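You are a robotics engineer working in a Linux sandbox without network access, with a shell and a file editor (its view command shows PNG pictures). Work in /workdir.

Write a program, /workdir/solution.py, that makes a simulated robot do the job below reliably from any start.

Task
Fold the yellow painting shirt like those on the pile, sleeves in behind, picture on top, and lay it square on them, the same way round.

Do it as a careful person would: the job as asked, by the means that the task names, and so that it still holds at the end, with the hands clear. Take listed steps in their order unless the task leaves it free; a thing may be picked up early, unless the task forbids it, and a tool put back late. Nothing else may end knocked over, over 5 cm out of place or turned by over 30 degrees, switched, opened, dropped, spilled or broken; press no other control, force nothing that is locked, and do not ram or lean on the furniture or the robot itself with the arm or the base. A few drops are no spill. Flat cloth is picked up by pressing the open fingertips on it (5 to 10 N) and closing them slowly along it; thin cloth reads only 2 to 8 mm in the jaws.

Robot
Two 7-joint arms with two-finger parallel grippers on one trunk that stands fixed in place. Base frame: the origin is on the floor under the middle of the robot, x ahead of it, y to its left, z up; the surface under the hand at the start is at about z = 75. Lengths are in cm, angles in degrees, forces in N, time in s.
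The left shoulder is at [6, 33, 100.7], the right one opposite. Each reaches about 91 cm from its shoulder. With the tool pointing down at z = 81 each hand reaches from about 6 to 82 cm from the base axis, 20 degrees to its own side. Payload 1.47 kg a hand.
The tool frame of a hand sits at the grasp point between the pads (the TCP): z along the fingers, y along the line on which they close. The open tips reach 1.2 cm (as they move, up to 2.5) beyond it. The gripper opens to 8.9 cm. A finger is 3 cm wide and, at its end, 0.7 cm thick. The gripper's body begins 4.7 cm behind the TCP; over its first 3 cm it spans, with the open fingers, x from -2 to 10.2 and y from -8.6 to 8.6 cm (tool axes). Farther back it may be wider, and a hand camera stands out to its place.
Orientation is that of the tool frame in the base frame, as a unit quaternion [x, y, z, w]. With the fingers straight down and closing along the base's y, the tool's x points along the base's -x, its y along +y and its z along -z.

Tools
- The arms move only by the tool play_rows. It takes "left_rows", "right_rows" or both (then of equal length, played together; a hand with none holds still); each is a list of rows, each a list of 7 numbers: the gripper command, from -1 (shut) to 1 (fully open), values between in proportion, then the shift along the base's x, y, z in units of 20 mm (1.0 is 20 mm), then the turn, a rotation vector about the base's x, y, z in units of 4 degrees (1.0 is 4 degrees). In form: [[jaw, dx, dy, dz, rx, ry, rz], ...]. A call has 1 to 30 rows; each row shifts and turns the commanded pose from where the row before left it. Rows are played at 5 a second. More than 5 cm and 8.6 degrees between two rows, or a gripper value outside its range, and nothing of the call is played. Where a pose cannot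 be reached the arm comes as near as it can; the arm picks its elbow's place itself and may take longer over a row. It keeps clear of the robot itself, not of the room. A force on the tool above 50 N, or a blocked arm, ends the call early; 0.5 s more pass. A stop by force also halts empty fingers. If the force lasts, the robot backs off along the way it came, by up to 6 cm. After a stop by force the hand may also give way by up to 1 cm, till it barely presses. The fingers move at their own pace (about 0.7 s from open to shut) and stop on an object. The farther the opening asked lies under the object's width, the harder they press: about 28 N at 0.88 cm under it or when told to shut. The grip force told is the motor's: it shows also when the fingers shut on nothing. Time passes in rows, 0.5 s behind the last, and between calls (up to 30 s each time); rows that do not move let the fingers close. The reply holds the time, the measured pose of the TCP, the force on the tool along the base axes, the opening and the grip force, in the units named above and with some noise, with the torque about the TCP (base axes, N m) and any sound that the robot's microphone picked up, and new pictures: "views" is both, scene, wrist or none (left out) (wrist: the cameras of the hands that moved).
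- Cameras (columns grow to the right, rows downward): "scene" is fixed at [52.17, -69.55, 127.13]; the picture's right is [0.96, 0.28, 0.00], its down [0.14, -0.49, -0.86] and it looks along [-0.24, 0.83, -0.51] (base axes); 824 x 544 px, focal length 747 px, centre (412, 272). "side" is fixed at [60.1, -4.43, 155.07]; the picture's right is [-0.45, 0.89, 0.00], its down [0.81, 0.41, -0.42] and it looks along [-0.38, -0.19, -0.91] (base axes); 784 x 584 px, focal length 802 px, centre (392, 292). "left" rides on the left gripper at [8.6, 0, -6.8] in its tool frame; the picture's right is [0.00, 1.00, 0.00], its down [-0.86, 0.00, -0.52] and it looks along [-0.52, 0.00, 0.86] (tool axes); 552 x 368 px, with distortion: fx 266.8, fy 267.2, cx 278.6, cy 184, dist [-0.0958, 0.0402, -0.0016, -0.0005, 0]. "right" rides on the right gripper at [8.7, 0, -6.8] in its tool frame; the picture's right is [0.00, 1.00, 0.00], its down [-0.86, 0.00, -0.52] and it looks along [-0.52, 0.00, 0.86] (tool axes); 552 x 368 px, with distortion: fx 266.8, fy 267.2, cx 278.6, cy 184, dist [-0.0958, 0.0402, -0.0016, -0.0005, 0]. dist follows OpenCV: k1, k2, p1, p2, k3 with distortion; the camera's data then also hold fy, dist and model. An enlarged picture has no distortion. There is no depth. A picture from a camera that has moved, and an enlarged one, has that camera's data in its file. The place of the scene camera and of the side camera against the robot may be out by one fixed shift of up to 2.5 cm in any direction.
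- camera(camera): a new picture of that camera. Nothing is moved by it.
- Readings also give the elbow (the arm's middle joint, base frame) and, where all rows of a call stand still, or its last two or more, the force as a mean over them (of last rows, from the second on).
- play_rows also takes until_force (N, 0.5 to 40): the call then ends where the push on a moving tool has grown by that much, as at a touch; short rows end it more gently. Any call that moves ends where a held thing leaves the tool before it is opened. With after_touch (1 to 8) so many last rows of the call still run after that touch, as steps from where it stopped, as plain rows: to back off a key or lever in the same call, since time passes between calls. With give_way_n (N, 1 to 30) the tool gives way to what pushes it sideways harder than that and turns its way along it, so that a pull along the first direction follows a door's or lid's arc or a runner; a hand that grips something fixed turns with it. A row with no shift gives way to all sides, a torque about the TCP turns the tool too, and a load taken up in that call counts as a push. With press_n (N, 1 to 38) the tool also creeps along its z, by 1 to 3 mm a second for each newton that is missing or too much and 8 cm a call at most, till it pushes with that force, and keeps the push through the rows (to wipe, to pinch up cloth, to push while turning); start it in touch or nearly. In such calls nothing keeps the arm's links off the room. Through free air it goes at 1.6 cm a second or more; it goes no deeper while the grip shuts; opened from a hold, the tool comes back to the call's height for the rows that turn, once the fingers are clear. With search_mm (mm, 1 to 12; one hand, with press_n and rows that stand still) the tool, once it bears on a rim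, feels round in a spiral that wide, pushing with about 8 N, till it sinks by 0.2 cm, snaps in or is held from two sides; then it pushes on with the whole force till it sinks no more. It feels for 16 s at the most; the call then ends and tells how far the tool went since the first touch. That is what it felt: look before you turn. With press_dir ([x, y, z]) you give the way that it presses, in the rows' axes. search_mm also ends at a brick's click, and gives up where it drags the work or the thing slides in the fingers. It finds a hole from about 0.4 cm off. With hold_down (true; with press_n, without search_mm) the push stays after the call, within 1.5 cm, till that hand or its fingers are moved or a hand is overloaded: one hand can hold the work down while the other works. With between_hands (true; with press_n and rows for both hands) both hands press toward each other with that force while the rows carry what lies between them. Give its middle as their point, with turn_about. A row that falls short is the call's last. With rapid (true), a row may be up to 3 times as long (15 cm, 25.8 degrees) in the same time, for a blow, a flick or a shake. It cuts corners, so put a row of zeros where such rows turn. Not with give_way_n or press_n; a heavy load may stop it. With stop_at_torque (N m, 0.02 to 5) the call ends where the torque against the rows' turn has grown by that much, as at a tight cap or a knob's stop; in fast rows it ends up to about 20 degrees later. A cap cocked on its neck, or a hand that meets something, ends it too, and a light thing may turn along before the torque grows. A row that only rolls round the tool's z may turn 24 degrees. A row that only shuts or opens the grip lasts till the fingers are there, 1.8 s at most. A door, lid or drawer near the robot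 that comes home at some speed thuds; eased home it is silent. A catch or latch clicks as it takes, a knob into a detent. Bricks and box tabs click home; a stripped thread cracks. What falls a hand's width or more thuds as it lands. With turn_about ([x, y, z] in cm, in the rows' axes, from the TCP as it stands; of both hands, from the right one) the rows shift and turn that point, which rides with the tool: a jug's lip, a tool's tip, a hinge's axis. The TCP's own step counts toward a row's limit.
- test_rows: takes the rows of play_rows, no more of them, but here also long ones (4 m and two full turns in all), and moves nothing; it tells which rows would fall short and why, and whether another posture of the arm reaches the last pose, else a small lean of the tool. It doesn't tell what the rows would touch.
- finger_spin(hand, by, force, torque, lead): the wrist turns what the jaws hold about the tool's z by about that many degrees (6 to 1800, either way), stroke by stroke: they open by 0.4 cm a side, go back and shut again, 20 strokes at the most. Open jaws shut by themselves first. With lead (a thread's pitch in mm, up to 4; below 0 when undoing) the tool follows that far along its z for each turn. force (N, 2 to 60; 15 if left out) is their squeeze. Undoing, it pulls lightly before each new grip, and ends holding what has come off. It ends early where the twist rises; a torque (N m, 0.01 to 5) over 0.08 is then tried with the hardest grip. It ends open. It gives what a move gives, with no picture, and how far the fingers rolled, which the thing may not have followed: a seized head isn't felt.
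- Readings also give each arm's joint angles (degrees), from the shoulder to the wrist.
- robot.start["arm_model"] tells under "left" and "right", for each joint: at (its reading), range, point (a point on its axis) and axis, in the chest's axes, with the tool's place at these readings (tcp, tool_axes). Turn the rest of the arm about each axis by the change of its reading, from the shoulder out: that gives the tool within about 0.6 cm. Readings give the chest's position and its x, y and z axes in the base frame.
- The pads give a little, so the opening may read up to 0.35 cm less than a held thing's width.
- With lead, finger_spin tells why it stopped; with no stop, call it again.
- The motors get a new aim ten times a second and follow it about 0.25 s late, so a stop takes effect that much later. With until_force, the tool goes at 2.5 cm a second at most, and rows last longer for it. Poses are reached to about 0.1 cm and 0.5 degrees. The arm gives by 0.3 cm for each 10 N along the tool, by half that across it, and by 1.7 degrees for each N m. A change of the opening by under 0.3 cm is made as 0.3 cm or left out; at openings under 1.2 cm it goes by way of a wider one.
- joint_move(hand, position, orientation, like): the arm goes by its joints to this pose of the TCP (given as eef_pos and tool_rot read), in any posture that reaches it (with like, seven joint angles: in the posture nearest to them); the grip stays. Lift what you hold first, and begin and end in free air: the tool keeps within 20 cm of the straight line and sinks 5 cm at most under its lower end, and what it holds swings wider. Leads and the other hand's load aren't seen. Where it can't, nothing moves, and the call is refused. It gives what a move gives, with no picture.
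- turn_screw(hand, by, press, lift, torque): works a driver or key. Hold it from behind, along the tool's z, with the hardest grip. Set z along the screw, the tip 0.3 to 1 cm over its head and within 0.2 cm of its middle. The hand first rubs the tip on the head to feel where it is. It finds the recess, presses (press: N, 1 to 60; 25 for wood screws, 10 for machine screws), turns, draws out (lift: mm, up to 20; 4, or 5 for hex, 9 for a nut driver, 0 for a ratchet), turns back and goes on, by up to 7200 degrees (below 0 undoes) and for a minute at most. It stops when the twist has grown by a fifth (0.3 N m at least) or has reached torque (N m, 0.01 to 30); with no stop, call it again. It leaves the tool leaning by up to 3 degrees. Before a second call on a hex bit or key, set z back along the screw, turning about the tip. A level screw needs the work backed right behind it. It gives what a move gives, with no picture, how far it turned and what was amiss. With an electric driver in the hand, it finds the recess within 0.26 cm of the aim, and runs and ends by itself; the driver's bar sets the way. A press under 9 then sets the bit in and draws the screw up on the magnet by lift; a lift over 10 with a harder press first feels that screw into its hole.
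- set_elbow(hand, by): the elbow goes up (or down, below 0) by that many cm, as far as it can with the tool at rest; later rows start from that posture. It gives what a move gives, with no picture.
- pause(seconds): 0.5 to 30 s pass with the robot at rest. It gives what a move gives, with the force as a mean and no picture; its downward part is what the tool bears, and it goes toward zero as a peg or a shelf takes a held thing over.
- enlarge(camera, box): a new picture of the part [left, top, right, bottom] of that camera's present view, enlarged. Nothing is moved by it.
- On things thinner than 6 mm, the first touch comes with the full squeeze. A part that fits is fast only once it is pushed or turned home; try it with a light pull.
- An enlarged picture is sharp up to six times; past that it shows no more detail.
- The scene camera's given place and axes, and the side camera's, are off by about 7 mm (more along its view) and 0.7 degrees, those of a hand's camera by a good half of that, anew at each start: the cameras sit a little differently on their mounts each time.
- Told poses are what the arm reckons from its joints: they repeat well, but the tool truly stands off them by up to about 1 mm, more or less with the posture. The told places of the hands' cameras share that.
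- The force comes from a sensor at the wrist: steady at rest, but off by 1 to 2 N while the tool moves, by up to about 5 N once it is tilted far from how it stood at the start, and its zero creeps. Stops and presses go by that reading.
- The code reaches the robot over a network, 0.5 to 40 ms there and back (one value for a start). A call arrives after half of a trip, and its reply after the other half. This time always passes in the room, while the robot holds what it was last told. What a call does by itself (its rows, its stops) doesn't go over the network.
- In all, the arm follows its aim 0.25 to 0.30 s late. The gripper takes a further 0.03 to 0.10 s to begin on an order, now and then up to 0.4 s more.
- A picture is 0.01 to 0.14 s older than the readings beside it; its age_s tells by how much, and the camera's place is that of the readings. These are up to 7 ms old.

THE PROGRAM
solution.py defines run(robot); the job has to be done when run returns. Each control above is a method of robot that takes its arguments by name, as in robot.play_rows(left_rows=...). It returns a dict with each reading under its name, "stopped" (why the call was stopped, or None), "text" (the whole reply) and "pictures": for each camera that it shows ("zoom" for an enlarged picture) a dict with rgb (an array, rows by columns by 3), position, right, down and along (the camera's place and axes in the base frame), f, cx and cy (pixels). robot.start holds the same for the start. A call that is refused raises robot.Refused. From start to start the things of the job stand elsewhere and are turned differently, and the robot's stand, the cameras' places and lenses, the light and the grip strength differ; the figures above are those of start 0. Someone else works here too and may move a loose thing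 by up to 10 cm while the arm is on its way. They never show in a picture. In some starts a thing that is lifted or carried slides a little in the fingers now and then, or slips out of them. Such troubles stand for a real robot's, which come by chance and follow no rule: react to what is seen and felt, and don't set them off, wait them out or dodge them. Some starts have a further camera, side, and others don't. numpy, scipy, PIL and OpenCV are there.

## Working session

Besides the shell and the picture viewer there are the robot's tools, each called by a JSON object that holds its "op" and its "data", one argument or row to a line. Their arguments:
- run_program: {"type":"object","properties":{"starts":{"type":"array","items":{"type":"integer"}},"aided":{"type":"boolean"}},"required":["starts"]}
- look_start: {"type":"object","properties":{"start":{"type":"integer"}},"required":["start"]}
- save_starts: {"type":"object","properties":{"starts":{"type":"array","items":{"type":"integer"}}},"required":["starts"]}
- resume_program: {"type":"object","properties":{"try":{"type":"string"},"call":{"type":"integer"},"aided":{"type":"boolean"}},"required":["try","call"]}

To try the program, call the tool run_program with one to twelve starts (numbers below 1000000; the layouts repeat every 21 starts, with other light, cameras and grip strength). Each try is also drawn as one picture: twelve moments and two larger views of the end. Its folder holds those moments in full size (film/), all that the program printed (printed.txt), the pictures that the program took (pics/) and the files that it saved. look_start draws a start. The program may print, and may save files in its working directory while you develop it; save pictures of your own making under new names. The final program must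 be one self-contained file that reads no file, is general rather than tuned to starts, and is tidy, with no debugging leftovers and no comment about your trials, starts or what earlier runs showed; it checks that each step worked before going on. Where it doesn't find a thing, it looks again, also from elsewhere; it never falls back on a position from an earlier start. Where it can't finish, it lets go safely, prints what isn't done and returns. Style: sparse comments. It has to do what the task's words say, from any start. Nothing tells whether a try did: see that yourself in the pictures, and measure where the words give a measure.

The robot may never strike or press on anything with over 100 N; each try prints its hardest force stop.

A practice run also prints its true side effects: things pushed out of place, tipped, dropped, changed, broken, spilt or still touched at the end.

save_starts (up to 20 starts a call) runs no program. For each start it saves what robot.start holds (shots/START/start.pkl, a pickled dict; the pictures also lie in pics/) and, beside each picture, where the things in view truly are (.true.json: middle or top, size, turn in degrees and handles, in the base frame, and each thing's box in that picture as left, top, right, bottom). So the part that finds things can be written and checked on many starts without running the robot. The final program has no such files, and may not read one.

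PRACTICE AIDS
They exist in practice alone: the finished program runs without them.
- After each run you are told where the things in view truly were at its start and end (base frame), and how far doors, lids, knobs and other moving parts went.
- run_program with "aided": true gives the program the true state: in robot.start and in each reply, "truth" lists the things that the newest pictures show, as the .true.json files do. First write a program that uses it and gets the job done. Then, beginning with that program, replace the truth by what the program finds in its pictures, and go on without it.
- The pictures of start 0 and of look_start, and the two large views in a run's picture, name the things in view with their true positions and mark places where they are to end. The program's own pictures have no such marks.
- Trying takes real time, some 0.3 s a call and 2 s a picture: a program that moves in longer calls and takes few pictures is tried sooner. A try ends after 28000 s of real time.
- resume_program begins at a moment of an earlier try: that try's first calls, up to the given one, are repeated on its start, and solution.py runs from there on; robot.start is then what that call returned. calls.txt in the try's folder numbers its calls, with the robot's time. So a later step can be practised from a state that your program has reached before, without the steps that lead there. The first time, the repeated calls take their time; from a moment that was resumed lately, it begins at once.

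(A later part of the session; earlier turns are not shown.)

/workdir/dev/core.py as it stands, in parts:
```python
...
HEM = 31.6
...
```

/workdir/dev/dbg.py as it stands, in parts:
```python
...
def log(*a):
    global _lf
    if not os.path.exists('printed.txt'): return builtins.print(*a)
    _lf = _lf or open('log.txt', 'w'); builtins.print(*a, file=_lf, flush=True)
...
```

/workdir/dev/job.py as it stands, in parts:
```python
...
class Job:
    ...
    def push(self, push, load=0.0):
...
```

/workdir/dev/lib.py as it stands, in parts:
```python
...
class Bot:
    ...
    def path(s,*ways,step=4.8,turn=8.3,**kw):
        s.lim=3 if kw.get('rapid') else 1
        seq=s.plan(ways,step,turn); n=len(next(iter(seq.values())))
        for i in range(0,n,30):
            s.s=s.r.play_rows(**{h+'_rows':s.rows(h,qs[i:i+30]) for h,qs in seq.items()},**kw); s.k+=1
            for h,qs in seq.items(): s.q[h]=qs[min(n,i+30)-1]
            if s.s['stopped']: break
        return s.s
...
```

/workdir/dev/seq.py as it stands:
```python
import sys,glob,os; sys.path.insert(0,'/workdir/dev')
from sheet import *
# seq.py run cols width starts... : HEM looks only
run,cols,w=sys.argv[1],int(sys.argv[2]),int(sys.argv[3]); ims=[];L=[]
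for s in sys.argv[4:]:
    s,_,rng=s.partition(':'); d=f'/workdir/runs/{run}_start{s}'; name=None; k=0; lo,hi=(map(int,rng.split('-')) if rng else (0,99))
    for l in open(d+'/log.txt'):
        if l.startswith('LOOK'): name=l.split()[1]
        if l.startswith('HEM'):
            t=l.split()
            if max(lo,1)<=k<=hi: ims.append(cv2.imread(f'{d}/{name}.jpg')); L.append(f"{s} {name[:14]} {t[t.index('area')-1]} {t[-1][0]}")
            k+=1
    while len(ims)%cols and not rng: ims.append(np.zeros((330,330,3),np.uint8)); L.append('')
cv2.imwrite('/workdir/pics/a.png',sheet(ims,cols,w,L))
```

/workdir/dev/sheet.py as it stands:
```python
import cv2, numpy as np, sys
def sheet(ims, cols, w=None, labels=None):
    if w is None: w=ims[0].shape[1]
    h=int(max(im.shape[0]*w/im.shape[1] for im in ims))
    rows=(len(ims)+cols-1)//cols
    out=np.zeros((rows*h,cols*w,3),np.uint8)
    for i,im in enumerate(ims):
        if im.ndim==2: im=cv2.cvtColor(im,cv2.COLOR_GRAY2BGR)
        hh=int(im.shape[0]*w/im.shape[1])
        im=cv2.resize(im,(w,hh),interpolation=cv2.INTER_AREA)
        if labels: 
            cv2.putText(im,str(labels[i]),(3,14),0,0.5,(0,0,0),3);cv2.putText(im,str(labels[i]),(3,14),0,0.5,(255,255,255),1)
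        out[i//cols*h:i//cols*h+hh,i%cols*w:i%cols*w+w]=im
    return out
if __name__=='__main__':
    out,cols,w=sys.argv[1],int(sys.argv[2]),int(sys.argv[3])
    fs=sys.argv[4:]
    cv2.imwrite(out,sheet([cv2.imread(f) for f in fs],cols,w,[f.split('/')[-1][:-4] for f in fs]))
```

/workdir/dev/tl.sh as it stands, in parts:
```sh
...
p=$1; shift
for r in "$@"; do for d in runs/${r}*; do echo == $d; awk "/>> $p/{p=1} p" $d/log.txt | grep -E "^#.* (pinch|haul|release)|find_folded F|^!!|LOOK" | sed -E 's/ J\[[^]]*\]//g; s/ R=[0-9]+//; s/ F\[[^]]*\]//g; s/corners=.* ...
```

{"op": "run_program", "data": {
  "starts": [21,22,23,24,25,27,29,31,33,35,37,41],
  "aided": true
}}

```text
start 21: the program ran to its end; ended at 543 s after 246 calls; force stops 0; side effects: smock pile was pushed out of place; picture: runs/048_start21/film.png
truly, at the start (base frame, cm): yellow painting shirt middle [46.1, -20.8, 77.6], its own corners (two of the hem, then the upper outer ends) [[47.7, -21.8, 75.1], [45.5, -15.5, 75.1], [44.0, -11.5, 75.5], [51.2, -29.3, 75.1]], the middle of its top edge [48.2, -9.5, 75.1], 24% lying open; folded painting shirt middle [36.0, -58.2, 78.1], turned -95.0 degrees
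truly, at the end (base frame, cm): yellow painting shirt middle [48.6, -4.8, 75.8], its own corners (two of the hem, then the upper outer ends) [[69.8, -4.1, 77.6], [68.2, -4.5, 77.7], [36.7, -11.0, 76.5], [35.8, -4.5, 76.5]], the middle of its top edge [28.8, -5.6, 75.4], 51% lying open; folded painting shirt middle [34.7, -42.2, 78.1], turned -78.0 degrees; folded painting shirt middle [35.6, -41.3, 76.0], turned -79.0 degrees
Not done: the sides did not fold in straight

start 22: the program ran to its end; ended at 537 s after 249 calls; force stops 0; side effects: none; picture: runs/048_start22/film.png
truly, at the start (base frame, cm): yellow painting shirt middle [50.0, -8.1, 77.6], its own corners (two of the hem, then the upper outer ends) [[51.8, -8.5, 75.1], [47.6, -3.3, 75.1], [44.9, 0.0, 75.5], [57.5, -14.4, 75.1]], the middle of its top edge [48.3, 3.3, 75.1], 24% lying open; folded painting shirt middle [37.6, -41.8, 78.1], turned -69.0 degrees; folded painting shirt middle [38.4, -40.9, 76.0], turned -72.0 degrees
truly, at the end (base frame, cm): yellow painting shirt middle [39.0, -42.4, 80.7], its own corners (two of the hem, then the upper outer ends) [[47.1, -34.1, 79.3], [48.0, -41.0, 79.9], [42.6, -41.7, 82.6], [41.1, -41.9, 80.5]], the middle of its top edge [49.7, -41.1, 79.5], 27% lying open; folded painting shirt middle [37.5, -41.8, 78.1], turned -69.0 degrees; folded painting shirt middle [38.3, -41.0, 76.0], turned -72.0 degrees

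start 23: the program ran to its end; ended at 572 s after 263 calls; force stops 0; side effects: none; picture: runs/048_start23/film.png
truly, at the start (base frame, cm): yellow painting shirt middle [65.3, -19.6, 77.6], its own corners (two of the hem, then the upper outer ends) [[66.7, -20.9, 75.1], [65.4, -14.3, 75.1], [64.6, -10.2, 75.5], [69.0, -28.8, 75.1]], the middle of its top edge [69.1, -8.8, 75.1], 24% lying open; folded painting shirt middle [53.4, -51.9, 78.1], turned -82.0 degrees; folded painting shirt middle [54.5, -50.9, 76.0], turned -85.0 degrees
truly, at the end (base frame, cm): yellow painting shirt middle [55.8, -8.2, 75.9], its own corners (two of the hem, then the upper outer ends) [[75.4, -9.1, 76.3], [73.8, -8.6, 77.0], [45.3, -15.0, 76.7], [47.1, -9.4, 76.7]], the middle of its top edge [35.8, -7.7, 75.3], 52% lying open; folded painting shirt middle [53.4, -51.9, 78.1], turned -82.0 degrees; folded painting shirt middle [54.5, -50.9, 76.0], turned -85.0 degrees
Not done: the sides did not fold in straight

start 24: the program ran to its end; ended at 539 s after 256 calls; force stops 1, the hardest at 50 N; side effects: none; picture: runs/048_start24/film.png
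truly, at the start (base frame, cm): yellow painting shirt middle [62.6, 30.8, 77.6], its own corners (two of the hem, then the upper outer ends) [[64.4, 30.5, 75.1], [60.1, 35.6, 75.1], [57.4, 38.8, 75.5], [70.3, 24.7, 75.1]], the middle of its top edge [60.6, 42.2, 75.1], 24% lying open; folded painting shirt middle [69.0, -5.6, 78.1], turned -56.0 degrees; folded painting shirt middle [69.5, -5.1, 76.0], turned -59.0 degrees
truly, at the end (base frame, cm): yellow painting shirt middle [66.1, -3.4, 80.5], its own corners (two of the hem, then the upper outer ends) [[65.2, 6.5, 79.5], [77.5, -1.3, 78.8], [72.7, -5.2, 80.3], [60.7, 3.3, 80.8]], the middle of its top edge [70.8, 5.7, 76.8], 30% lying open; folded painting shirt middle [64.6, -5.5, 78.1], turned -31.0 degrees; folded painting shirt middle [65.0, -5.3, 76.0], turned -32.0 degrees
EXC Trouble('an arm does not get to its place')

start 25: the program ran to its end; ended at 623 s after 284 calls; force stops 0; side effects: smock pile was pushed out of place; picture: runs/048_start25/film.png
truly, at the start (base frame, cm): yellow painting shirt middle [57.9, -21.3, 77.6], its own corners (two of the hem, then the upper outer ends) [[59.5, -22.3, 75.1], [57.3, -16.0, 75.1], [55.8, -12.0, 75.5], [63.0, -29.8, 75.1]], the middle of its top edge [60.1, -10.0, 75.1], 24% lying open; folded painting shirt middle [46.8, -56.5, 78.1], turned -83.0 degrees; folded painting shirt middle [48.0, -55.6, 76.0], turned -86.0 degrees
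truly, at the end (base frame, cm): yellow painting shirt middle [54.5, -5.8, 75.9], its own corners (two of the hem, then the upper outer ends) [[67.2, 15.6, 76.4], [48.5, -1.7, 75.2], [67.6, -27.2, 75.3], [35.8, 6.7, 75.6]], the middle of its top edge [43.9, -18.3, 75.2], 61% lying open
EXC RuntimeError('time cap')

start 27: the program ran to its end; ended at 463 s after 215 calls; force stops 1, the hardest at 50 N; side effects: none; picture: runs/048_start27/film.png
truly, at the start (base frame, cm): yellow painting shirt middle [59.6, -7.1, 77.6], its own corners (two of the hem, then the upper outer ends) [[61.5, -7.5, 75.1], [57.3, -2.2, 75.1], [54.7, 1.1, 75.5], [67.1, -13.5, 75.1]], the middle of its top edge [58.1, 4.3, 75.1], 24% lying open; folded painting shirt middle [59.0, -48.6, 78.1], turned -100.0 degrees; folded painting shirt middle [59.9, -48.9, 76.0], turned -103.0 degrees
truly, at the end (base frame, cm): yellow painting shirt middle [60.4, -49.6, 80.5], its own corners (two of the hem, then the upper outer ends) [[69.0, -48.7, 79.8], [67.2, -54.2, 79.7], [61.0, -53.6, 80.2], [68.7, -48.2, 80.7]], the middle of its top edge [70.4, -53.0, 76.9], 28% lying open; folded painting shirt middle [58.7, -48.7, 78.1], turned -100.0 degrees; folded painting shirt middle [59.5, -49.6, 76.0], turned -101.0 degrees
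Not done: the shirt does not lie neat and square on the pile

start 29: the program ran to its end; ended at 621 s after 282 calls; force stops 0; side effects: smock pile was pushed out of place; smock is still touched; picture: runs/048_start29/film.png
truly, at the start (base frame, cm): yellow painting shirt middle [38.5, -8.7, 77.6], its own corners (two of the hem, then the upper outer ends) [[39.9, -10.1, 75.1], [39.1, -3.4, 75.1], [38.5, 0.8, 75.5], [41.7, -18.1, 75.1]], the middle of its top edge [43.1, 1.8, 75.1], 24% lying open; folded painting shirt middle [48.8, -54.3, 78.1], turned -96.0 degrees; folded painting shirt middle [49.8, -54.6, 76.0], turned -99.0 degrees
truly, at the end (base frame, cm): yellow painting shirt middle [53.5, 2.5, 76.0], its own corners (two of the hem, then the upper outer ends) [[35.5, -12.4, 75.2], [35.2, 18.3, 76.0], [66.2, 21.5, 75.9], [69.2, -14.4, 76.9]], the middle of its top edge [50.6, 2.9, 77.3], 64% lying open; folded painting shirt middle [49.2, -30.2, 76.0], turned -83.0 degrees; folded painting shirt middle [48.3, -31.4, 78.1], turned -82.0 degrees
EXC RuntimeError('time cap')

start 31: the program ran to its end; ended at 621 s after 279 calls; force stops 0; side effects: smock pile was pushed out of place; smock is still touched; picture: runs/048_start31/film.png
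truly, at the start (base frame, cm): yellow painting shirt middle [62.5, 28.9, 77.6], its own corners (two of the hem, then the upper outer ends) [[64.1, 27.9, 75.1], [61.8, 34.2, 75.1], [60.3, 38.1, 75.5], [67.7, 20.5, 75.1]], the middle of its top edge [64.6, 40.2, 75.1], 24% lying open; folded painting shirt middle [53.3, -13.2, 78.1], turned -114.0 degrees; folded painting shirt middle [54.2, -12.8, 76.0], turned -117.0 degrees
truly, at the end (base frame, cm): yellow painting shirt middle [57.8, 10.8, 75.8], its own corners (two of the hem, then the upper outer ends) [[78.2, 10.8, 78.2], [77.6, 11.5, 75.9], [51.0, -9.6, 76.1], [45.9, 25.7, 76.2]], the middle of its top edge [37.8, 10.3, 75.8], 67% lying open; folded painting shirt middle [51.1, -25.4, 76.0], turned -104.0 degrees; folded painting shirt middle [50.3, -26.7, 78.1], turned -98.0 degrees
EXC RuntimeError('time cap')

start 33: the program ran to its end; ended at 622 s after 273 calls; force stops 0; side effects: smock pile was pushed out of place; smock is still touched; picture: runs/048_start33/film.png
truly, at the start (base frame, cm): yellow painting shirt middle [60.1, -31.1, 77.6], its own corners (two of the hem, then the upper outer ends) [[61.7, -32.2, 75.1], [59.8, -25.8, 75.1], [58.5, -21.8, 75.5], [64.7, -39.9, 75.1]], the middle of its top edge [62.9, -20.0, 75.1], 24% lying open; folded painting shirt middle [60.4, -63.8, 78.1], turned -79.0 degrees; folded painting shirt middle [61.4, -62.6, 76.0], turned -82.0 degrees
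truly, at the end (base frame, cm): yellow painting shirt middle [44.7, -9.9, 77.0], its own corners (two of the hem, then the upper outer ends) [[42.4, -17.6, 76.7], [45.3, -26.6, 77.7], [47.4, -10.4, 75.3], [56.2, 6.8, 75.5]], the middle of its top edge [35.4, -1.6, 75.2], 40% lying open; folded painting shirt middle [51.1, -39.4, 76.0], turned -60.0 degrees; folded painting shirt middle [50.4, -40.0, 78.1], turned -57.0 degrees
EXC RuntimeError('time cap')

start 35: the program ran to its end; ended at 621 s after 322 calls; force stops 0; side effects: smock pile was pushed out of place; smock is still touched; picture: runs/048_start35/film.png
truly, at the start (base frame, cm): yellow painting shirt middle [62.7, -1.0, 77.6], its own corners (two of the hem, then the upper outer ends) [[64.2, -2.1, 75.1], [62.5, 4.3, 75.1], [61.3, 8.4, 75.5], [67.1, -9.9, 75.1]], the middle of its top edge [65.7, 10.1, 75.1], 24% lying open; folded painting shirt middle [63.0, -31.0, 78.1], turned -73.0 degrees; folded painting shirt middle [63.9, -29.9, 76.0], turned -75.0 degrees
truly, at the end (base frame, cm): yellow painting shirt middle [47.8, 3.6, 76.0], its own corners (two of the hem, then the upper outer ends) [[38.3, 4.3, 73.0], [37.3, 3.2, 73.3], [49.7, 4.6, 76.3], [49.3, 0.9, 77.3]], the middle of its top edge [38.8, 4.2, 75.1], 28% lying open; folded painting shirt middle [60.6, -21.6, 76.0], turned -71.0 degrees; folded painting shirt middle [59.8, -22.1, 78.1], turned -70.0 degrees
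EXC RuntimeError('time cap')

start 37: the program ran to its end; ended at 601 s after 269 calls; force stops 0; side effects: none; picture: runs/048_start37/film.png
truly, at the start (base frame, cm): yellow painting shirt middle [67.2, -29.5, 77.6], its own corners (two of the hem, then the upper outer ends) [[69.0, -30.0, 75.1], [65.0, -24.6, 75.1], [62.5, -21.3, 75.5], [74.5, -36.2, 75.1]], the middle of its top edge [66.0, -18.1, 75.1], 24% lying open; folded painting shirt middle [67.0, -63.4, 78.1], turned -116.0 degrees; folded painting shirt middle [67.9, -63.0, 76.0], turned -119.0 degrees
truly, at the end (base frame, cm): yellow painting shirt middle [57.9, -13.9, 75.9], its own corners (two of the hem, then the upper outer ends) [[77.7, -13.9, 77.5], [76.3, -17.3, 77.0], [45.0, -13.1, 76.5], [47.6, -7.3, 78.1]], the middle of its top edge [38.9, -14.1, 75.2], 50% lying open
Not done: the cloth slipped from the fingers

start 41: the program ran to its end; ended at 620 s after 282 calls; force stops 0; side effects: smock is still touched; picture: runs/048_start41/film.png
truly, at the start (base frame, cm): yellow painting shirt middle [45.9, 4.6, 77.6], its own corners (two of the hem, then the upper outer ends) [[47.5, 3.6, 75.1], [45.3, 9.9, 75.1], [44.0, 13.9, 75.5], [50.8, -4.0, 75.1]], the middle of its top edge [48.3, 15.8, 75.1], 24% lying open; folded painting shirt middle [46.5, -22.1, 78.1], turned -59.0 degrees; folded painting shirt middle [47.0, -21.6, 76.0], turned -61.0 degrees
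truly, at the end (base frame, cm): yellow painting shirt middle [50.1, 14.9, 91.3], its own corners (two of the hem, then the upper outer ends) [[49.7, 22.2, 80.4], [45.9, 13.2, 84.1], [48.8, 10.0, 88.4], [52.1, 21.7, 85.4]], the middle of its top edge [51.5, 13.3, 78.9], 10% lying open; folded painting shirt middle [48.0, -23.7, 76.0], turned -62.0 degrees; folded painting shirt middle [47.7, -25.1, 78.1], turned -57.0 degrees
EXC RuntimeError('time cap')
```

```bash
cd /workdir; cat > dev/sum.sh <<'P'
for d in $(ls -d runs/$1_start* | sort -t t -k3 -n); do echo "== ${d##*start}: $(grep -E '^>> (hang_out|lay_by|let_go|fold_sides|fold_hem|transfer|push|take_off|adjust)|^!!|^HEM|^#|^<< inspect' $d/log.txt | awk '/^#/{t=$3; sub(/t=/,"",t); sub(/\..*/,"",t); next} /^HEM/{for(i=1;i<=NF;i++) if($i=="area") printf "[%s%s%s] ",$(i-1),($(i+3)>8?"u":""),($(i+5)=="True"?"*":""); next} /^!!/{printf "!%s:%s ", $3,$NF; next} /^<</{printf "<%s>@%s ", $3,t; next} /push.*None/{next} {n=$2; sub(/lay_by_/,"",n); if(n=="fold_sides") n=n "@" t; printf "%s ", n} END{printf "T=%s",t}')"; done
P
sh dev/sum.sh 048; for d in runs/048*; do echo ${d##*start}; grep -hE "^STACK|^STRIP|find_folded F" $d/log.txt | sed -E 's/\) F\(.*//' | cut -c1-190; done
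```

```text
== 21: [-] hang_out [H] hem [Hu] hem [H*] hem [H*] fold_sides@131 fold_hem_over push transfer <1.25>@253 take_off [cu] hang_out [-] hang_out [c] sleeves [H] hem [H] hem [H] hem [H] hem [H*] fold_sides@476 !fold_sides:straight let_go T=542
== 22: [c] hang_out [H] hem [Hu] hem [H*] hem [H*] fold_sides@113 fold_hem_over transfer <0.86>@228 take_off [-u] hang_out [-u] hang_out [c] sleeves [H] hem [H] hem [H*] fold_sides@416 fold_hem_over transfer <0.97>@531 T=537
== 23: [-] hang_out [c] sleeves [-] hang_out [-] hang_out [c] sleeves [H] hem [-] hang_out [H] hem [H] hem [H*] fold_sides@307 fold_hem_over !pinch:cloth let_go take_off [-] hang_out [c] sleeves [H] hem [H] hem [H*] fold_sides@512 !fold_sides:straight let_go T=572
== 24: push [-] hang_out [-] hang_out [c] sleeves [-] hang_out [-] hang_out [-] hang_out [c] sleeves [H] hem [H] hem [H] hem [H*] fold_sides@358 fold_hem_over push transfer !pat:place let_go take_off !feel_height:place let_go push !push:place T=538
== 25: [-] hang_out [c] hang_out [cu] sleeves [-] hang_out [c] sleeves [H] hem [-] hang_out [-] hang_out [cu] sleeves [Hu] hem [Hu*] hem [Hu] hem [H*] hem [H*] fold_sides@399 fold_hem_over push transfer <1.58>@522 take_off push [-u] hang_out T=622
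== 27: [-] hang_out [H] hem [Hu] hem [H*] hem [H*] fold_sides@130 !fold_sides:straight let_go take_off [-] hang_out [c] sleeves [H] hem [H] hem [H*] fold_sides@311 fold_hem_over push transfer <1.22>@436 push T=463
== 29: [-] hang_out [H] hem [-] hang_out [Hu] hem [Hu] hem [Hu] hem [H*] hem [H*] fold_sides@227 fold_hem_over push transfer <1.46>@360 take_off push [cu] hang_out [-] hang_out [-u] hang_out [-u] hang_out [-] hang_out [cu] sleeves [Hu] hem T=620
== 31: push [-] hang_out [-u] hang_out [-] hang_out [-] hang_out [c] sleeves [H] hem [H] hem [H*] fold_sides@271 fold_hem_over transfer <0.86>@388 take_off [-u] hang_out [-] hang_out [c] sleeves [H] hem [H] hem [H*] fold_sides@587 T=621
== 33: [-] hang_out [-] hang_out [cu] sleeves [c] sleeves [H] hem [H] hem [H*] fold_sides@196 fold_hem_over push transfer <1.40>@326 take_off push [-u] hang_out [c] sleeves [H] hem [H] hem [H] hem [H] hem [H] hem [H] hem [H] hem [H] hang_out T=621
== 35: [-] hang_out [c] sleeves [H] hem [Hu] hem [H*] hem [H*] fold_sides@158 !fold_sides:straight let_go take_off [-] hang_out [-] hang_out [-] hang_out [c] sleeves [-] hang_out [c] sleeves [H] hem [Hu] hem [H*] hem [H*] fold_sides@515 fold_hem_over push transfer T=621
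== 37: [-] hang_out [H] hem [Hu] hem [H*] hem [H*] fold_sides@132 fold_hem_over transfer push transfer <0.88>@282 take_off push [cu] hang_out [c] sleeves [Hu] hem [Hu*] hem [Hu] hem [H] hem [H] hem [H*] fold_sides@514 fold_hem_over !fold_hem_over:fingers let_go push T=600
== 41: push [-] hang_out [Hu] hem [Hu] hem [Hu] hem [H*] hem [H*] fold_sides@170 fold_hem_over transfer <0.93>@272 take_off [-u] hang_out [cu] sleeves [H] hem [Hu] hem [H] hem [H] hem [H] hem [H] hem [H] hem [H*] fold_sides@543 fold_hem_over transfer T=620
21
STRIP 2:-7.3/7.3 6:-7.6/8.0 10:-8.0/8.8 14:-9.0/9.4 18:-9.8/9.4 22:-9.9/9.4 26:-9.9/9.1 30:-9.9/9.1 34:-10.1/9.3 38:-10.3/9.1 u -0.1 43.2
<< find_folded F([38.2 -4.5],-180,[22.  19.8]
<< find_folded F([38.2 -4.4],-180,[22.2 19.8]
STACK edges [ 2.2  1.  -1.1  0.6] print [ 3.1 -0.2] size [1.5 1.5] turn 4 jut 0.38 area 1.04
22
STRIP 2:-7.5/7.7 6:-8.2/8.1 10:-8.6/8.9 14:-9.6/8.9 18:-10.0/8.9 22:-10.0/8.5 26:-10.2/8.7 30:-10.0/8.6 34:-10.0/8.7 38:-10.2/8.6 u -0.6 43.5
<< find_folded F([38.2  0.7],-173,[21.8 20.4]
STACK edges [ 1.   0.6 -0.9  0.6] print [ 2.2 -1.4] size [0.8 1.2] turn 3 jut 0.27 area 1.08
STRIP 2:-7.2/7.4 6:-7.8/7.8 10:-8.4/8.4 14:-8.8/8.5 18:-9.2/8.7 22:-9.6/9.1 26:-9.5/9.3 30:-9.3/9.4 34:-9.7/9.1 38:-10.6/9.0 u -0.2 44.0
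<< find_folded F([37.5  3.3],178,[22.7 20.2]
STACK edges [ 1.6 -0.5 -0.8  2.4] print [ 1.  -1.7] size [1.4 2.3] turn -6 jut 0.56 area 1.04
23
STRIP 2:-7.6/7.4 6:-8.5/7.9 10:-9.2/8.4 14:-9.9/8.5 18:-10.0/8.6 22:-10.1/8.9 26:-10.0/9.0 30:-9.9/8.7 34:-10.0/8.8 38:-9.9/8.9 u -0.3 44.0
24
STRIP 2:-7.4/7.8 6:-8.0/8.2 10:-8.5/8.7 14:-8.8/8.8 18:-8.9/9.1 22:-9.3/9.2 26:-9.0/9.2 30:-9.1/9.1 34:-9.0/9.2 38:-8.9/9.3 u -0.1 43.9
<< find_folded F([46.2 14.8],183,[21.4 19. ]
<< find_folded F([46.7 14.8],183,[21.5 19. ]
25
STRIP 2:-8.3/8.3 6:-8.5/8.7 10:-8.6/9.2 14:-8.6/9.8 18:-8.7/10.1 22:-8.7/10.1 26:-8.7/10.3 30:-9.0/10.2 34:-9.8/10.0 38:-10.1/9.9 u -0.2 43.4
<< find_folded F([42.6 -3.8],-180,[22.  20.2]
<< find_folded F([42.7 -3.9],-182,[22.2 20.3]
STACK edges [ 1.6 -0.3 -0.9  1.2] print [ 3.9 -1. ] size [1.  1.6] turn -2 jut 0.38 area 1.19
27
STRIP 2:-7.4/7.3 6:-7.7/7.6 10:-8.0/8.3 14:-8.9/8.7 18:-9.4/8.8 22:-9.7/8.9 26:-9.6/8.8 30:-9.7/8.9 34:-10.4/8.8 38:-10.7/8.1 u -0.2 43.4
<< find_folded F([44.   1.8],176,[21.6 19.9]
<< find_folded F([44.   1.7],176,[21.5 19.8]
STACK edges [ 1.9  0.3 -1.   1.4] print [ 3.1 -1.1] size [1.4 2.3] turn -2 jut 0.56 area 1.10
29
STRIP 2:-7.8/8.4 6:-7.8/9.2 10:-7.8/9.4 14:-8.6/10.2 18:-8.8/10.6 22:-8.9/10.9 26:-8.7/11.1 30:-8.5/11.5 34:-8.5/11.9 38:-8.5/11.9 u -0.1 42.9
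<< find_folded F([38.7 -1.5],181,[22.4 20.6]
<< find_folded F([38.6 -1.4],181,[22.5 20.4]
STACK edges [ 1.4  1.6 -0.9  1.3] print [3.4 0.4] size [0.8 3.6] turn -3 jut 0.94 area 1.13
31
STRIP 2:-7.4/7.8 6:-7.8/8.1 10:-7.9/8.3 14:-8.1/8.1 18:-8.5/8.2 22:-8.6/8.2 26:-8.6/8.4 30:-8.6/9.3 34:-8.7/10.1 38:-8.9/10.4 u -0.6 43.7
<< find_folded F([44.8 10.8],-176,[23.2 19.8]
STACK edges [ 2.1  0.  -0.8  0.8] print [1.5 0.3] size [2.  1.1] turn -1 jut 0.50 area 1.09
33
STRIP 2:-7.2/7.2 6:-7.7/7.8 10:-8.3/8.4 14:-8.5/9.0 18:-8.6/9.8 22:-8.9/10.2 26:-9.3/10.2 30:-9.9/10.2 34:-10.2/9.9 38:-9.8/9.5 u -0.4 41.7
<< find_folded F([ 44.3 -11.8],172,[20.7 20.5]
<< find_folded F([ 44.3 -11.8],172,[20.8 20.5]
STACK edges [ 1.8  1.3 -1.1  1.6] print [ 2.9 -0.6] size [1.4 3.5] turn 0 jut 0.66 area 1.06
35
STRIP 2:-7.0/7.2 6:-7.5/7.9 10:-8.0/8.2 14:-8.5/8.9 18:-9.0/9.4 22:-9.3/9.9 26:-9.2/10.2 30:-9.1/10.3 34:-9.0/10.4 38:-8.5/10.3 u -0.2 43.5
<< find_folded F([45.6  3.1],180,[21.6 20.2]
<< find_folded F([45.6  3.4],177,[21.6 20.3]
37
STRIP 2:-7.4/7.2 6:-7.6/7.8 10:-7.8/8.4 14:-8.3/8.7 18:-9.1/8.9 22:-9.1/8.9 26:-9.1/8.5 30:-9.2/8.2 34:-9.4/7.8 38:-9.8/8.2 u -0.3 41.6
<< find_folded F([ 48.  -13.6],-179,[20.6 18.6]
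<< find_folded F([49.3 -0.2],4,[20.5 18.7]
STACK edges [ 2.2  0.2 -1.1  2. ] print [ 2.1 -1.1] size [1.6 2.2] turn -7 jut 0.70 area 1.14
STRIP 2:-7.0/7.2 6:-7.4/7.6 10:-7.8/8.6 14:-8.4/9.6 18:-8.6/9.8 22:-8.7/9.9 26:-8.5/9.9 30:-8.9/9.7 34:-9.1/9.7 38:-8.9/9.5 u -0.1 41.5
41
STRIP 2:-7.3/7.8 6:-8.3/8.0 10:-8.7/8.5 14:-9.2/8.9 18:-9.4/8.9 22:-9.4/9.0 26:-9.7/9.2 30:-9.9/9.2 34:-10.2/9.1 38:-10.0/9.1 u -0.7 42.6
<< find_folded F([39.  13.5],-174,[21.4 19.4]
STACK edges [ 1.2  1.  -0.7  0.4] print [ 2.3 -1. ] size [0.8 1.3] turn 4 jut 0.33 area 1.11
STRIP 2:-7.8/7.5 6:-8.0/8.2 10:-8.4/8.5 14:-8.3/8.9 18:-8.6/9.0 22:-8.7/8.9 26:-8.8/9.0 30:-9.1/8.9 34:-9.4/8.8 38:-9.5/8.7 u -0.5 42.2
<< find_folded F([39.4 15.8],178,[21.8 19. ]
```

```bash
cd /workdir; python3 - <<'P'
import sys,glob,os,re; sys.path.insert(0,'/workdir/dev')
from sheet import *
ims=[];L=[]
for d in sorted(glob.glob('runs/048*')):
    for z in sorted(glob.glob(d+'/v*zside.jpg')):
        n=os.path.basename(z)[:3]
        for f in sorted(glob.glob(d+'/'+n+'*')): ims.append(cv2.imread(f)); L.append(d.split('start')[-1]+' '+os.path.basename(f)[:-4])
cv2.imwrite('pics/a.png',sheet(ims,6,310,L))
P
```

```text
(no output)
```

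View /workdir/pics/a.png

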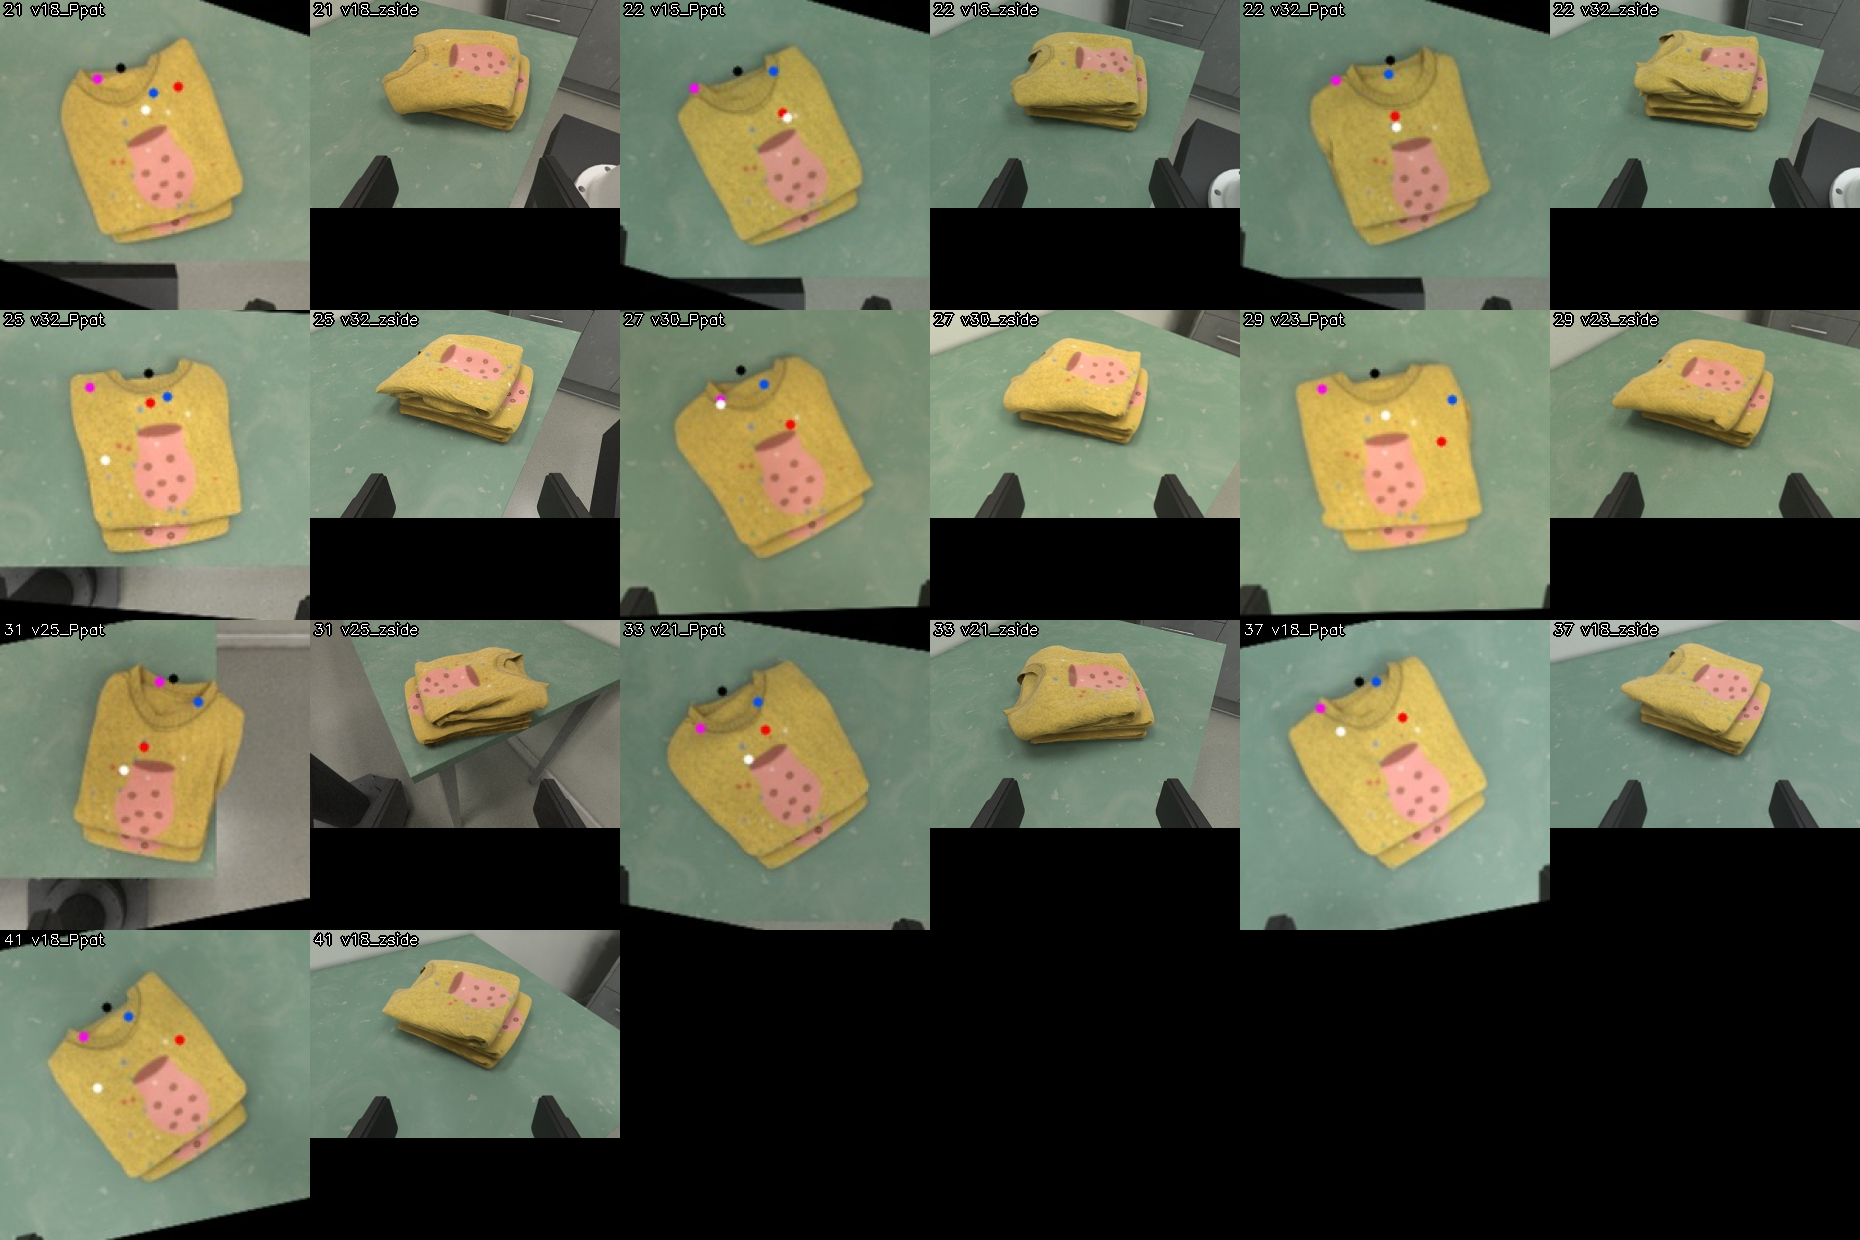

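```bash
cd /workdir; awk '/>> take_off/{p=1} p' runs/048_start21/log.txt | grep -E "^(>>|<<) (take_off|follow|find_pile|feel|push|return|make)" | cut -c1-200; echo; awk '/>> fetch_pile/{p=1} p' runs/048_start24/log.txt | sed -E 's/ R=[0-9]+//; s/corners=.*//' | cut -c1-260 | head -40; grep -B6 -A3 STOP runs/048_start27/log.txt | tail -12 | cut -c1-300
```

```text
>> take_off call 121 ()
>> feel_height call 121 ([ 31.9 -43.6])
<< feel_height 80.0 F([ 34.8 -42.9],15,[22.5 18.6]) [([34.8, -42.8, 78.1], 13.0), ([35.7, -41.9, 76.0], 13.0)]
>> feel_height call 131 ([ 31.9 -43.6])
<< feel_height 79.3 F([ 34.8 -42.9],15,[22.5 18.6]) [([34.8, -42.8, 78.1], 13.0), ([35.7, -41.9, 76.0], 13.0)]
>> follow_pile call 134 ()
>> find_pile call 134 ()
<< find_pile True F([ 34.8 -42.2],13,[22.5 18.6]) [([34.7, -42.2, 78.1], 12.0), ([35.6, -41.3, 76.0], 11.0)]
>> make_room call 136 ()
>> push call 136 (None)
>> return_pile call 245 (2.50)
>> push call 245 (None,2.50)
>> push call 245 (None,2.50)
>> push call 245 (None,2.50)
>> push call 245 (None,2.50)

>> fetch_pile call 208 (F([46.2 14.8],183,[21.4 19. ]))
>> follow_pile call 208 ()
>> find_pile call 208 ()
#209 fly t=446.4(+2.8,6r) |l [ 38.   44.8 111.5] e=0.2 F[0.7 0.1 0.6] w=8.89 J[-68,-33,33,117,17,92,-18] |r [ 69.1 -19.9 111.6] e=0.3 F[ 1.2  0.1 -2.4] w=8.89 J[-2,17,18,79,-7,63,4] 
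LOOK v36_Pfold_hem_over call 210 
<< find_pile True F([ 74.6 -18.5],16,[22.4 18.5]) [([74.8, -18.5, 78.1], 15.0), ([75.9, -17.5, 76.0], 13.0)]
>> push call 210 ((90,16,40))
#211 fly t=448.6(+2.2,6r) |r [ 77.9 -31.2  93.2] e=0.1 F[ 0.4  0.2 -0.4] w=8.89 J[1,47,0,56,0,66,75] 
#212 push t=450.7(+2.1,3r) |r [ 78.  -31.1  83.2] e=0.2 F[ 0.5  0.  -0.8] w=8.89 J[2,52,0,65,0,53,75] 
#213 push t=454.5(+3.8,7r) |r [ 77.9 -31.   77.1] e=0.1 F[ 1.1 -0.1  1.2] w=8.92 J[2,57,0,67,0,47,75] 
#214 push t=458.9(+4.4,18r) |r [ 76.  -13.3  91. ] e=0.1 F[ 0.5  0.  -0.6] w=8.89 J[12,50,6,55,-5,65,52] 
>> find_pile call 214 (0.00)
#215 fly t=461.1(+2.2,4r) |l [ 38.   45.1 111.5] e=0.1 F[0.7 0.  0.3] w=8.89 J[-68,-32,33,116,17,92,-19] |r [ 60.2  -8.1 111.5] e=0.1 F[ 1.   0.2 -2.4] w=8.89 J[4,7,22,93,-3,60,2] 
LOOK v37_Ppush call 216 
<< find_pile True F([64.3 -5.7],60,[22.4 18.5]) [([64.6, -5.5, 78.1], 59.0), ([65.0, -5.3, 76.0], 58.0)]
>> find_folded call 216 (182.8)
#217 fly t=463.9(+2.8,7r) |l [ 41.6  17.1 111.4] e=0.1 F[ 1.3 -0.8  0.5] w=8.89 J[-41,-52,40,128,43,78,-35] |r [ 38.1 -45.  111.4] e=0.1 F[0.2 0.2 0.4] w=8.89 J[-18,-26,-2,117,-1,88,0] 
LOOK v38_push call 218 
#219 fly t=466.2(+2.3,4r) |l [ 41.7  17.1 135.6] e=0.2 F[ 0.9 -0.6  0.3] w=8.89 J[-52,-24,42,68,30,108,-20] |r [ 37.9 -45.  111.5] e=0.1 F[0.2 0.3 0.3] w=8.89 J[-18,-26,-2,117,-1,88,1] 
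LOOK v39_push call 220 
<< find_folded F([46.7 14.8],183,[21.5 19. ]) F([64.3 -5.7],60,[22.4 18.5]) []
>> transfer call 220 (F([46.7 14.8],183,[21.5 19. ]),F([64.3 -5.7],60,[22.4 18.5]),79.2)
>> pinch call 220 ((32.6,{left:{p:[53.  22.4 75. ],az:93.3,lean:[-0.  0.]},right:{p:[53.8  8.3 75.2],az:-86.7,lean:[-0.5  8. ]}},{left:([53.  22.4],[-1.  -0.1]),right:([53.8  8. ],[-1.  -0.1])}))
#221 fly t=469.6(+3.4,9r) |l [55.8 22.3 84.4] e=0.3 F[ 0.7 -0.1  0.3] w=5.64 J[-101,-56,98,113,61,72,66] |r [56.6  8.1 84.6] e=0.1 F[0.3 0.3 0. ] w=5.56 J[17,42,27,83,-14,54,132] 
#222 pinch t=470.8(+1.2,3r) |l [55.8 22.3 78.2] e=0.2 F[ 0.5 -0.7  4.2] w=5.64 J[-104,-60,105,114,67,66,64] |r [56.6  8.1 78.4] e=0.1 F[0.3 0.6 1.8] w=5.59 J[18,48,25,85,-15,47,132] 
#223 pinch t=473.1(+2.3,9r) |l [53.2 22.2 78.3] e=0.2 F[ 3.2 -0.2  8.3] w=0.65 J[-99,-59,103,120,67,64,63] |r [54.1  8.1 78.4] e=0.3 F[2.5 0.8 8.1] w=0.65 J[19,44,25,92,-15,44,134] 
#224 haul t=475.9(+2.8,11r) |l [ 57.7  22.5 101.8] e=0.5 F[ 0.7 -0.9 -0.2] w=0.6 J[-105,-46,87,93,46,90,74] |r [ 58.5   8.2 101.5] e=0.8 F[ 0.6  1.  -0.7] w=0.47 J[22,40,25,57,-9,80,129] 
#225 haul t=478.3(+2.4,9r) |l [ 65.1  10.  102.2] e=0.1 F[ 1.8 -0.5 -0.1] w=0.52 J[-125,-59,96,55,61,103,148] |r [ 76.5   2.1 102. ] e=0.1 F[ 0.5  1.4 -3.2] w=0.44 J[7,49,33,56,-21,49,63] 
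#226 haul t=481.9(+3.6,15r) |l [55.5 -6.4 83.5] e=0.2 F[2.5 0.2 1.3] w=0.52 J[-98,-71,100,78,70,84,157] |r [ 68.4 -13.8  83.5] e=0.1 F[-0.6  1.4  1.8] w=0.44 J[-2,53,31,65,-19,73,55] 
#227 release t=484.2(+2.3,8r) |l [ 52.7 -11.5  93.1] e=0.1 F[1.2 0.  0.5] w=2.55 J[-98,-66,97,66,65,94,167] |r [ 65.6 -18.9  93. ] e=0.1 F[0.  0.3 1. ] w=2.6 J[-11,40,34,72,-16,80,51] 
>> pat call 227 (F([64.3 -5.7],60,[22.4 18.5]),79.2)
#228 fly t=487.4(+3.2,6r) |r [66.8 -7.2 89.4] e=2.4 F[0.3 0.2 0.3] w=6.99 J[-12,83,103,62,-89,105,5] 
#229 fly t=488.1(+0.7,13r) |r [66.8 -7.2 89.4] e=52.4 F[0.3 0.1 0.3] w=6.99 J[-12,83,103,62,-89,105,5] 
#230 _straighten t=491.4(+3.3,0r) |l [ 52.7 -11.5  93.1] F[ 1.  -0.6  0.5] w=2.55 J[-98,-65,97,67,65,94,167] |r [ 38.  -45.1 111.4] F[0.4 0.1 0.2] w=6.99 J[-20,-26,0,118,0,88,-1] 
#231 fly t=493.0(+1.6,8r) |r [ 56.1 -21.1  98.1] e=21.7 F[ -8.2 -17.7  13.6] w=7.12 J[-3,8,17,106,0,66,-18] 
#232 fly t=496.2(+3.2,9r) |r [ 38.  -44.  110.7] e=1.2 F[0.3 0.1 0.4] w=7.07 J[-18,-25,0,118,-2,89,3] 
#233 _straighten t=497.9(+1.7,0r) |l [ 52.7 -11.4  93.1] F[ 1.4 -0.1  0.1] w=2.55 J[-98,-65,97,67,65,94,167] |r [ 38.  -45.  111.4] F[0.4 0.2 0.3] w=7.07 J[-18,-26,-2,117,-1,88,0] 
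#234 fly t=499.6(+1.7,8r) |r [ 56.1 -20.9  98.1] e=21.6 F[ -9.  -17.8  13. ] w=7.15 J[-2,8,15,106,1,66,-19] 
#235 fly t=502.8(+3.2,9r) |r [ 38.  -44.2 110.7] e=1.1 F[0.1 0.1 0.7] w=7.07 J[-19,-25,1,117,-2,89,4] 
#236 _straighten t=504.5(+1.7,0r) |l [ 52.7 -11.5  93.1] F[ 0.7 -0.5  0.3] w=2.55 J[-98,-65,97,67,65,94,167] |r [ 38.  -45.  111.5] F[0.3 0.3 0.2] w=7.07 J[-19,-25,-1,117,-1,88,0] 
>> follow_pile call 91 ()
--
#195 fly t=422.6(+2.7,6r) R=1304 |r [ 58.2 -32.1  88.6] e=0.1 F[-0.2  0.2 -0.4] w=6.96 J[-4,15,5,112,-2,53,-27] 
#196 pat t=425.1(+2.5,8r) R=1311 |r [ 58.  -32.1  87.1] e=0.1 F[-0.1  0.1 -0.6] w=6.96 J[-14,16,16,114,-6,51,-24] 
#197 pat t=428.2(+3.1,8r) R=1319 |r [ 56.2 -28.7  87.2] e=0.1 F[ 0.   0.1 -0.2] w=6.96 J[-53,26,63,116,-28,54,-4] 
#198 pat t=431.0(+2.8,10r) R=1326 |r [ 48.9 -37.1  87.2] e=0.1 F[-0.1 -0.2 -0.2] w=6.96 J[-92,20,89,132,-26,51,-14] 
#199 pat t=431.9(+0.9,8r) R=1326 |r [ 48.1 -35.9  87.2] e=2.5 F[ 11.7 -16.6  -4.4] w=6.67 J[-95,20,93,134,-25,51,-13] 
>> inspect call 199 ()
#200 fly t=432.9(+1.0,4r) R=1327 |r [ 45.2 -37.8  93.1] e=21.0 F[ 2.  -2.3 -1. ] w=6.93 J[-116,28,115,134,-29,64,2] STOP stopped in row 3 (left hand): the force on the tool passed its limit at 50 N (the readings
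#201 fly t=436.6(+3.7,12r) R=1329 |l [ 38.1  44.9 111.6] e=0.2 F[0.1 0.2 1.1] w=2.61 J[50,-44,-44,115,-29,98,31] |r [ 49.8 -31.5 111.5] e=0.1 F[0.2 0.3 0.5] w=8.67 J[-123,36,140,122,-31,66,24] 
LOOK v30_Ppat call 202 corners=[[45.6,-26.9,81.1],[53.1,-43.4,80.8],[70.4,-33.9,78.1],[61.3,-17.3,78.9]] top_z=82.8 own_corners=[[63.8,-24.4,79.8],[65.7,-29.9,79.7],[60.5,-33.3,80.2],[63.2,-24.3,80.8]] lies_open=0.29 neck=[67.6,-27.0,77.0]
STACK edges [ 1.9  0.3 -1.   1.4] print [ 3.1 -1.1] size [1.4 2.3] turn -2 jut 0.56 area 1.10
```

```bash
cd /workdir; python3 dev/seq.py 048 8 235 23:1-8 24:1-8 25:1-8 29:1-7 31:1-6 35:7-12
```

```text
(no output)
```

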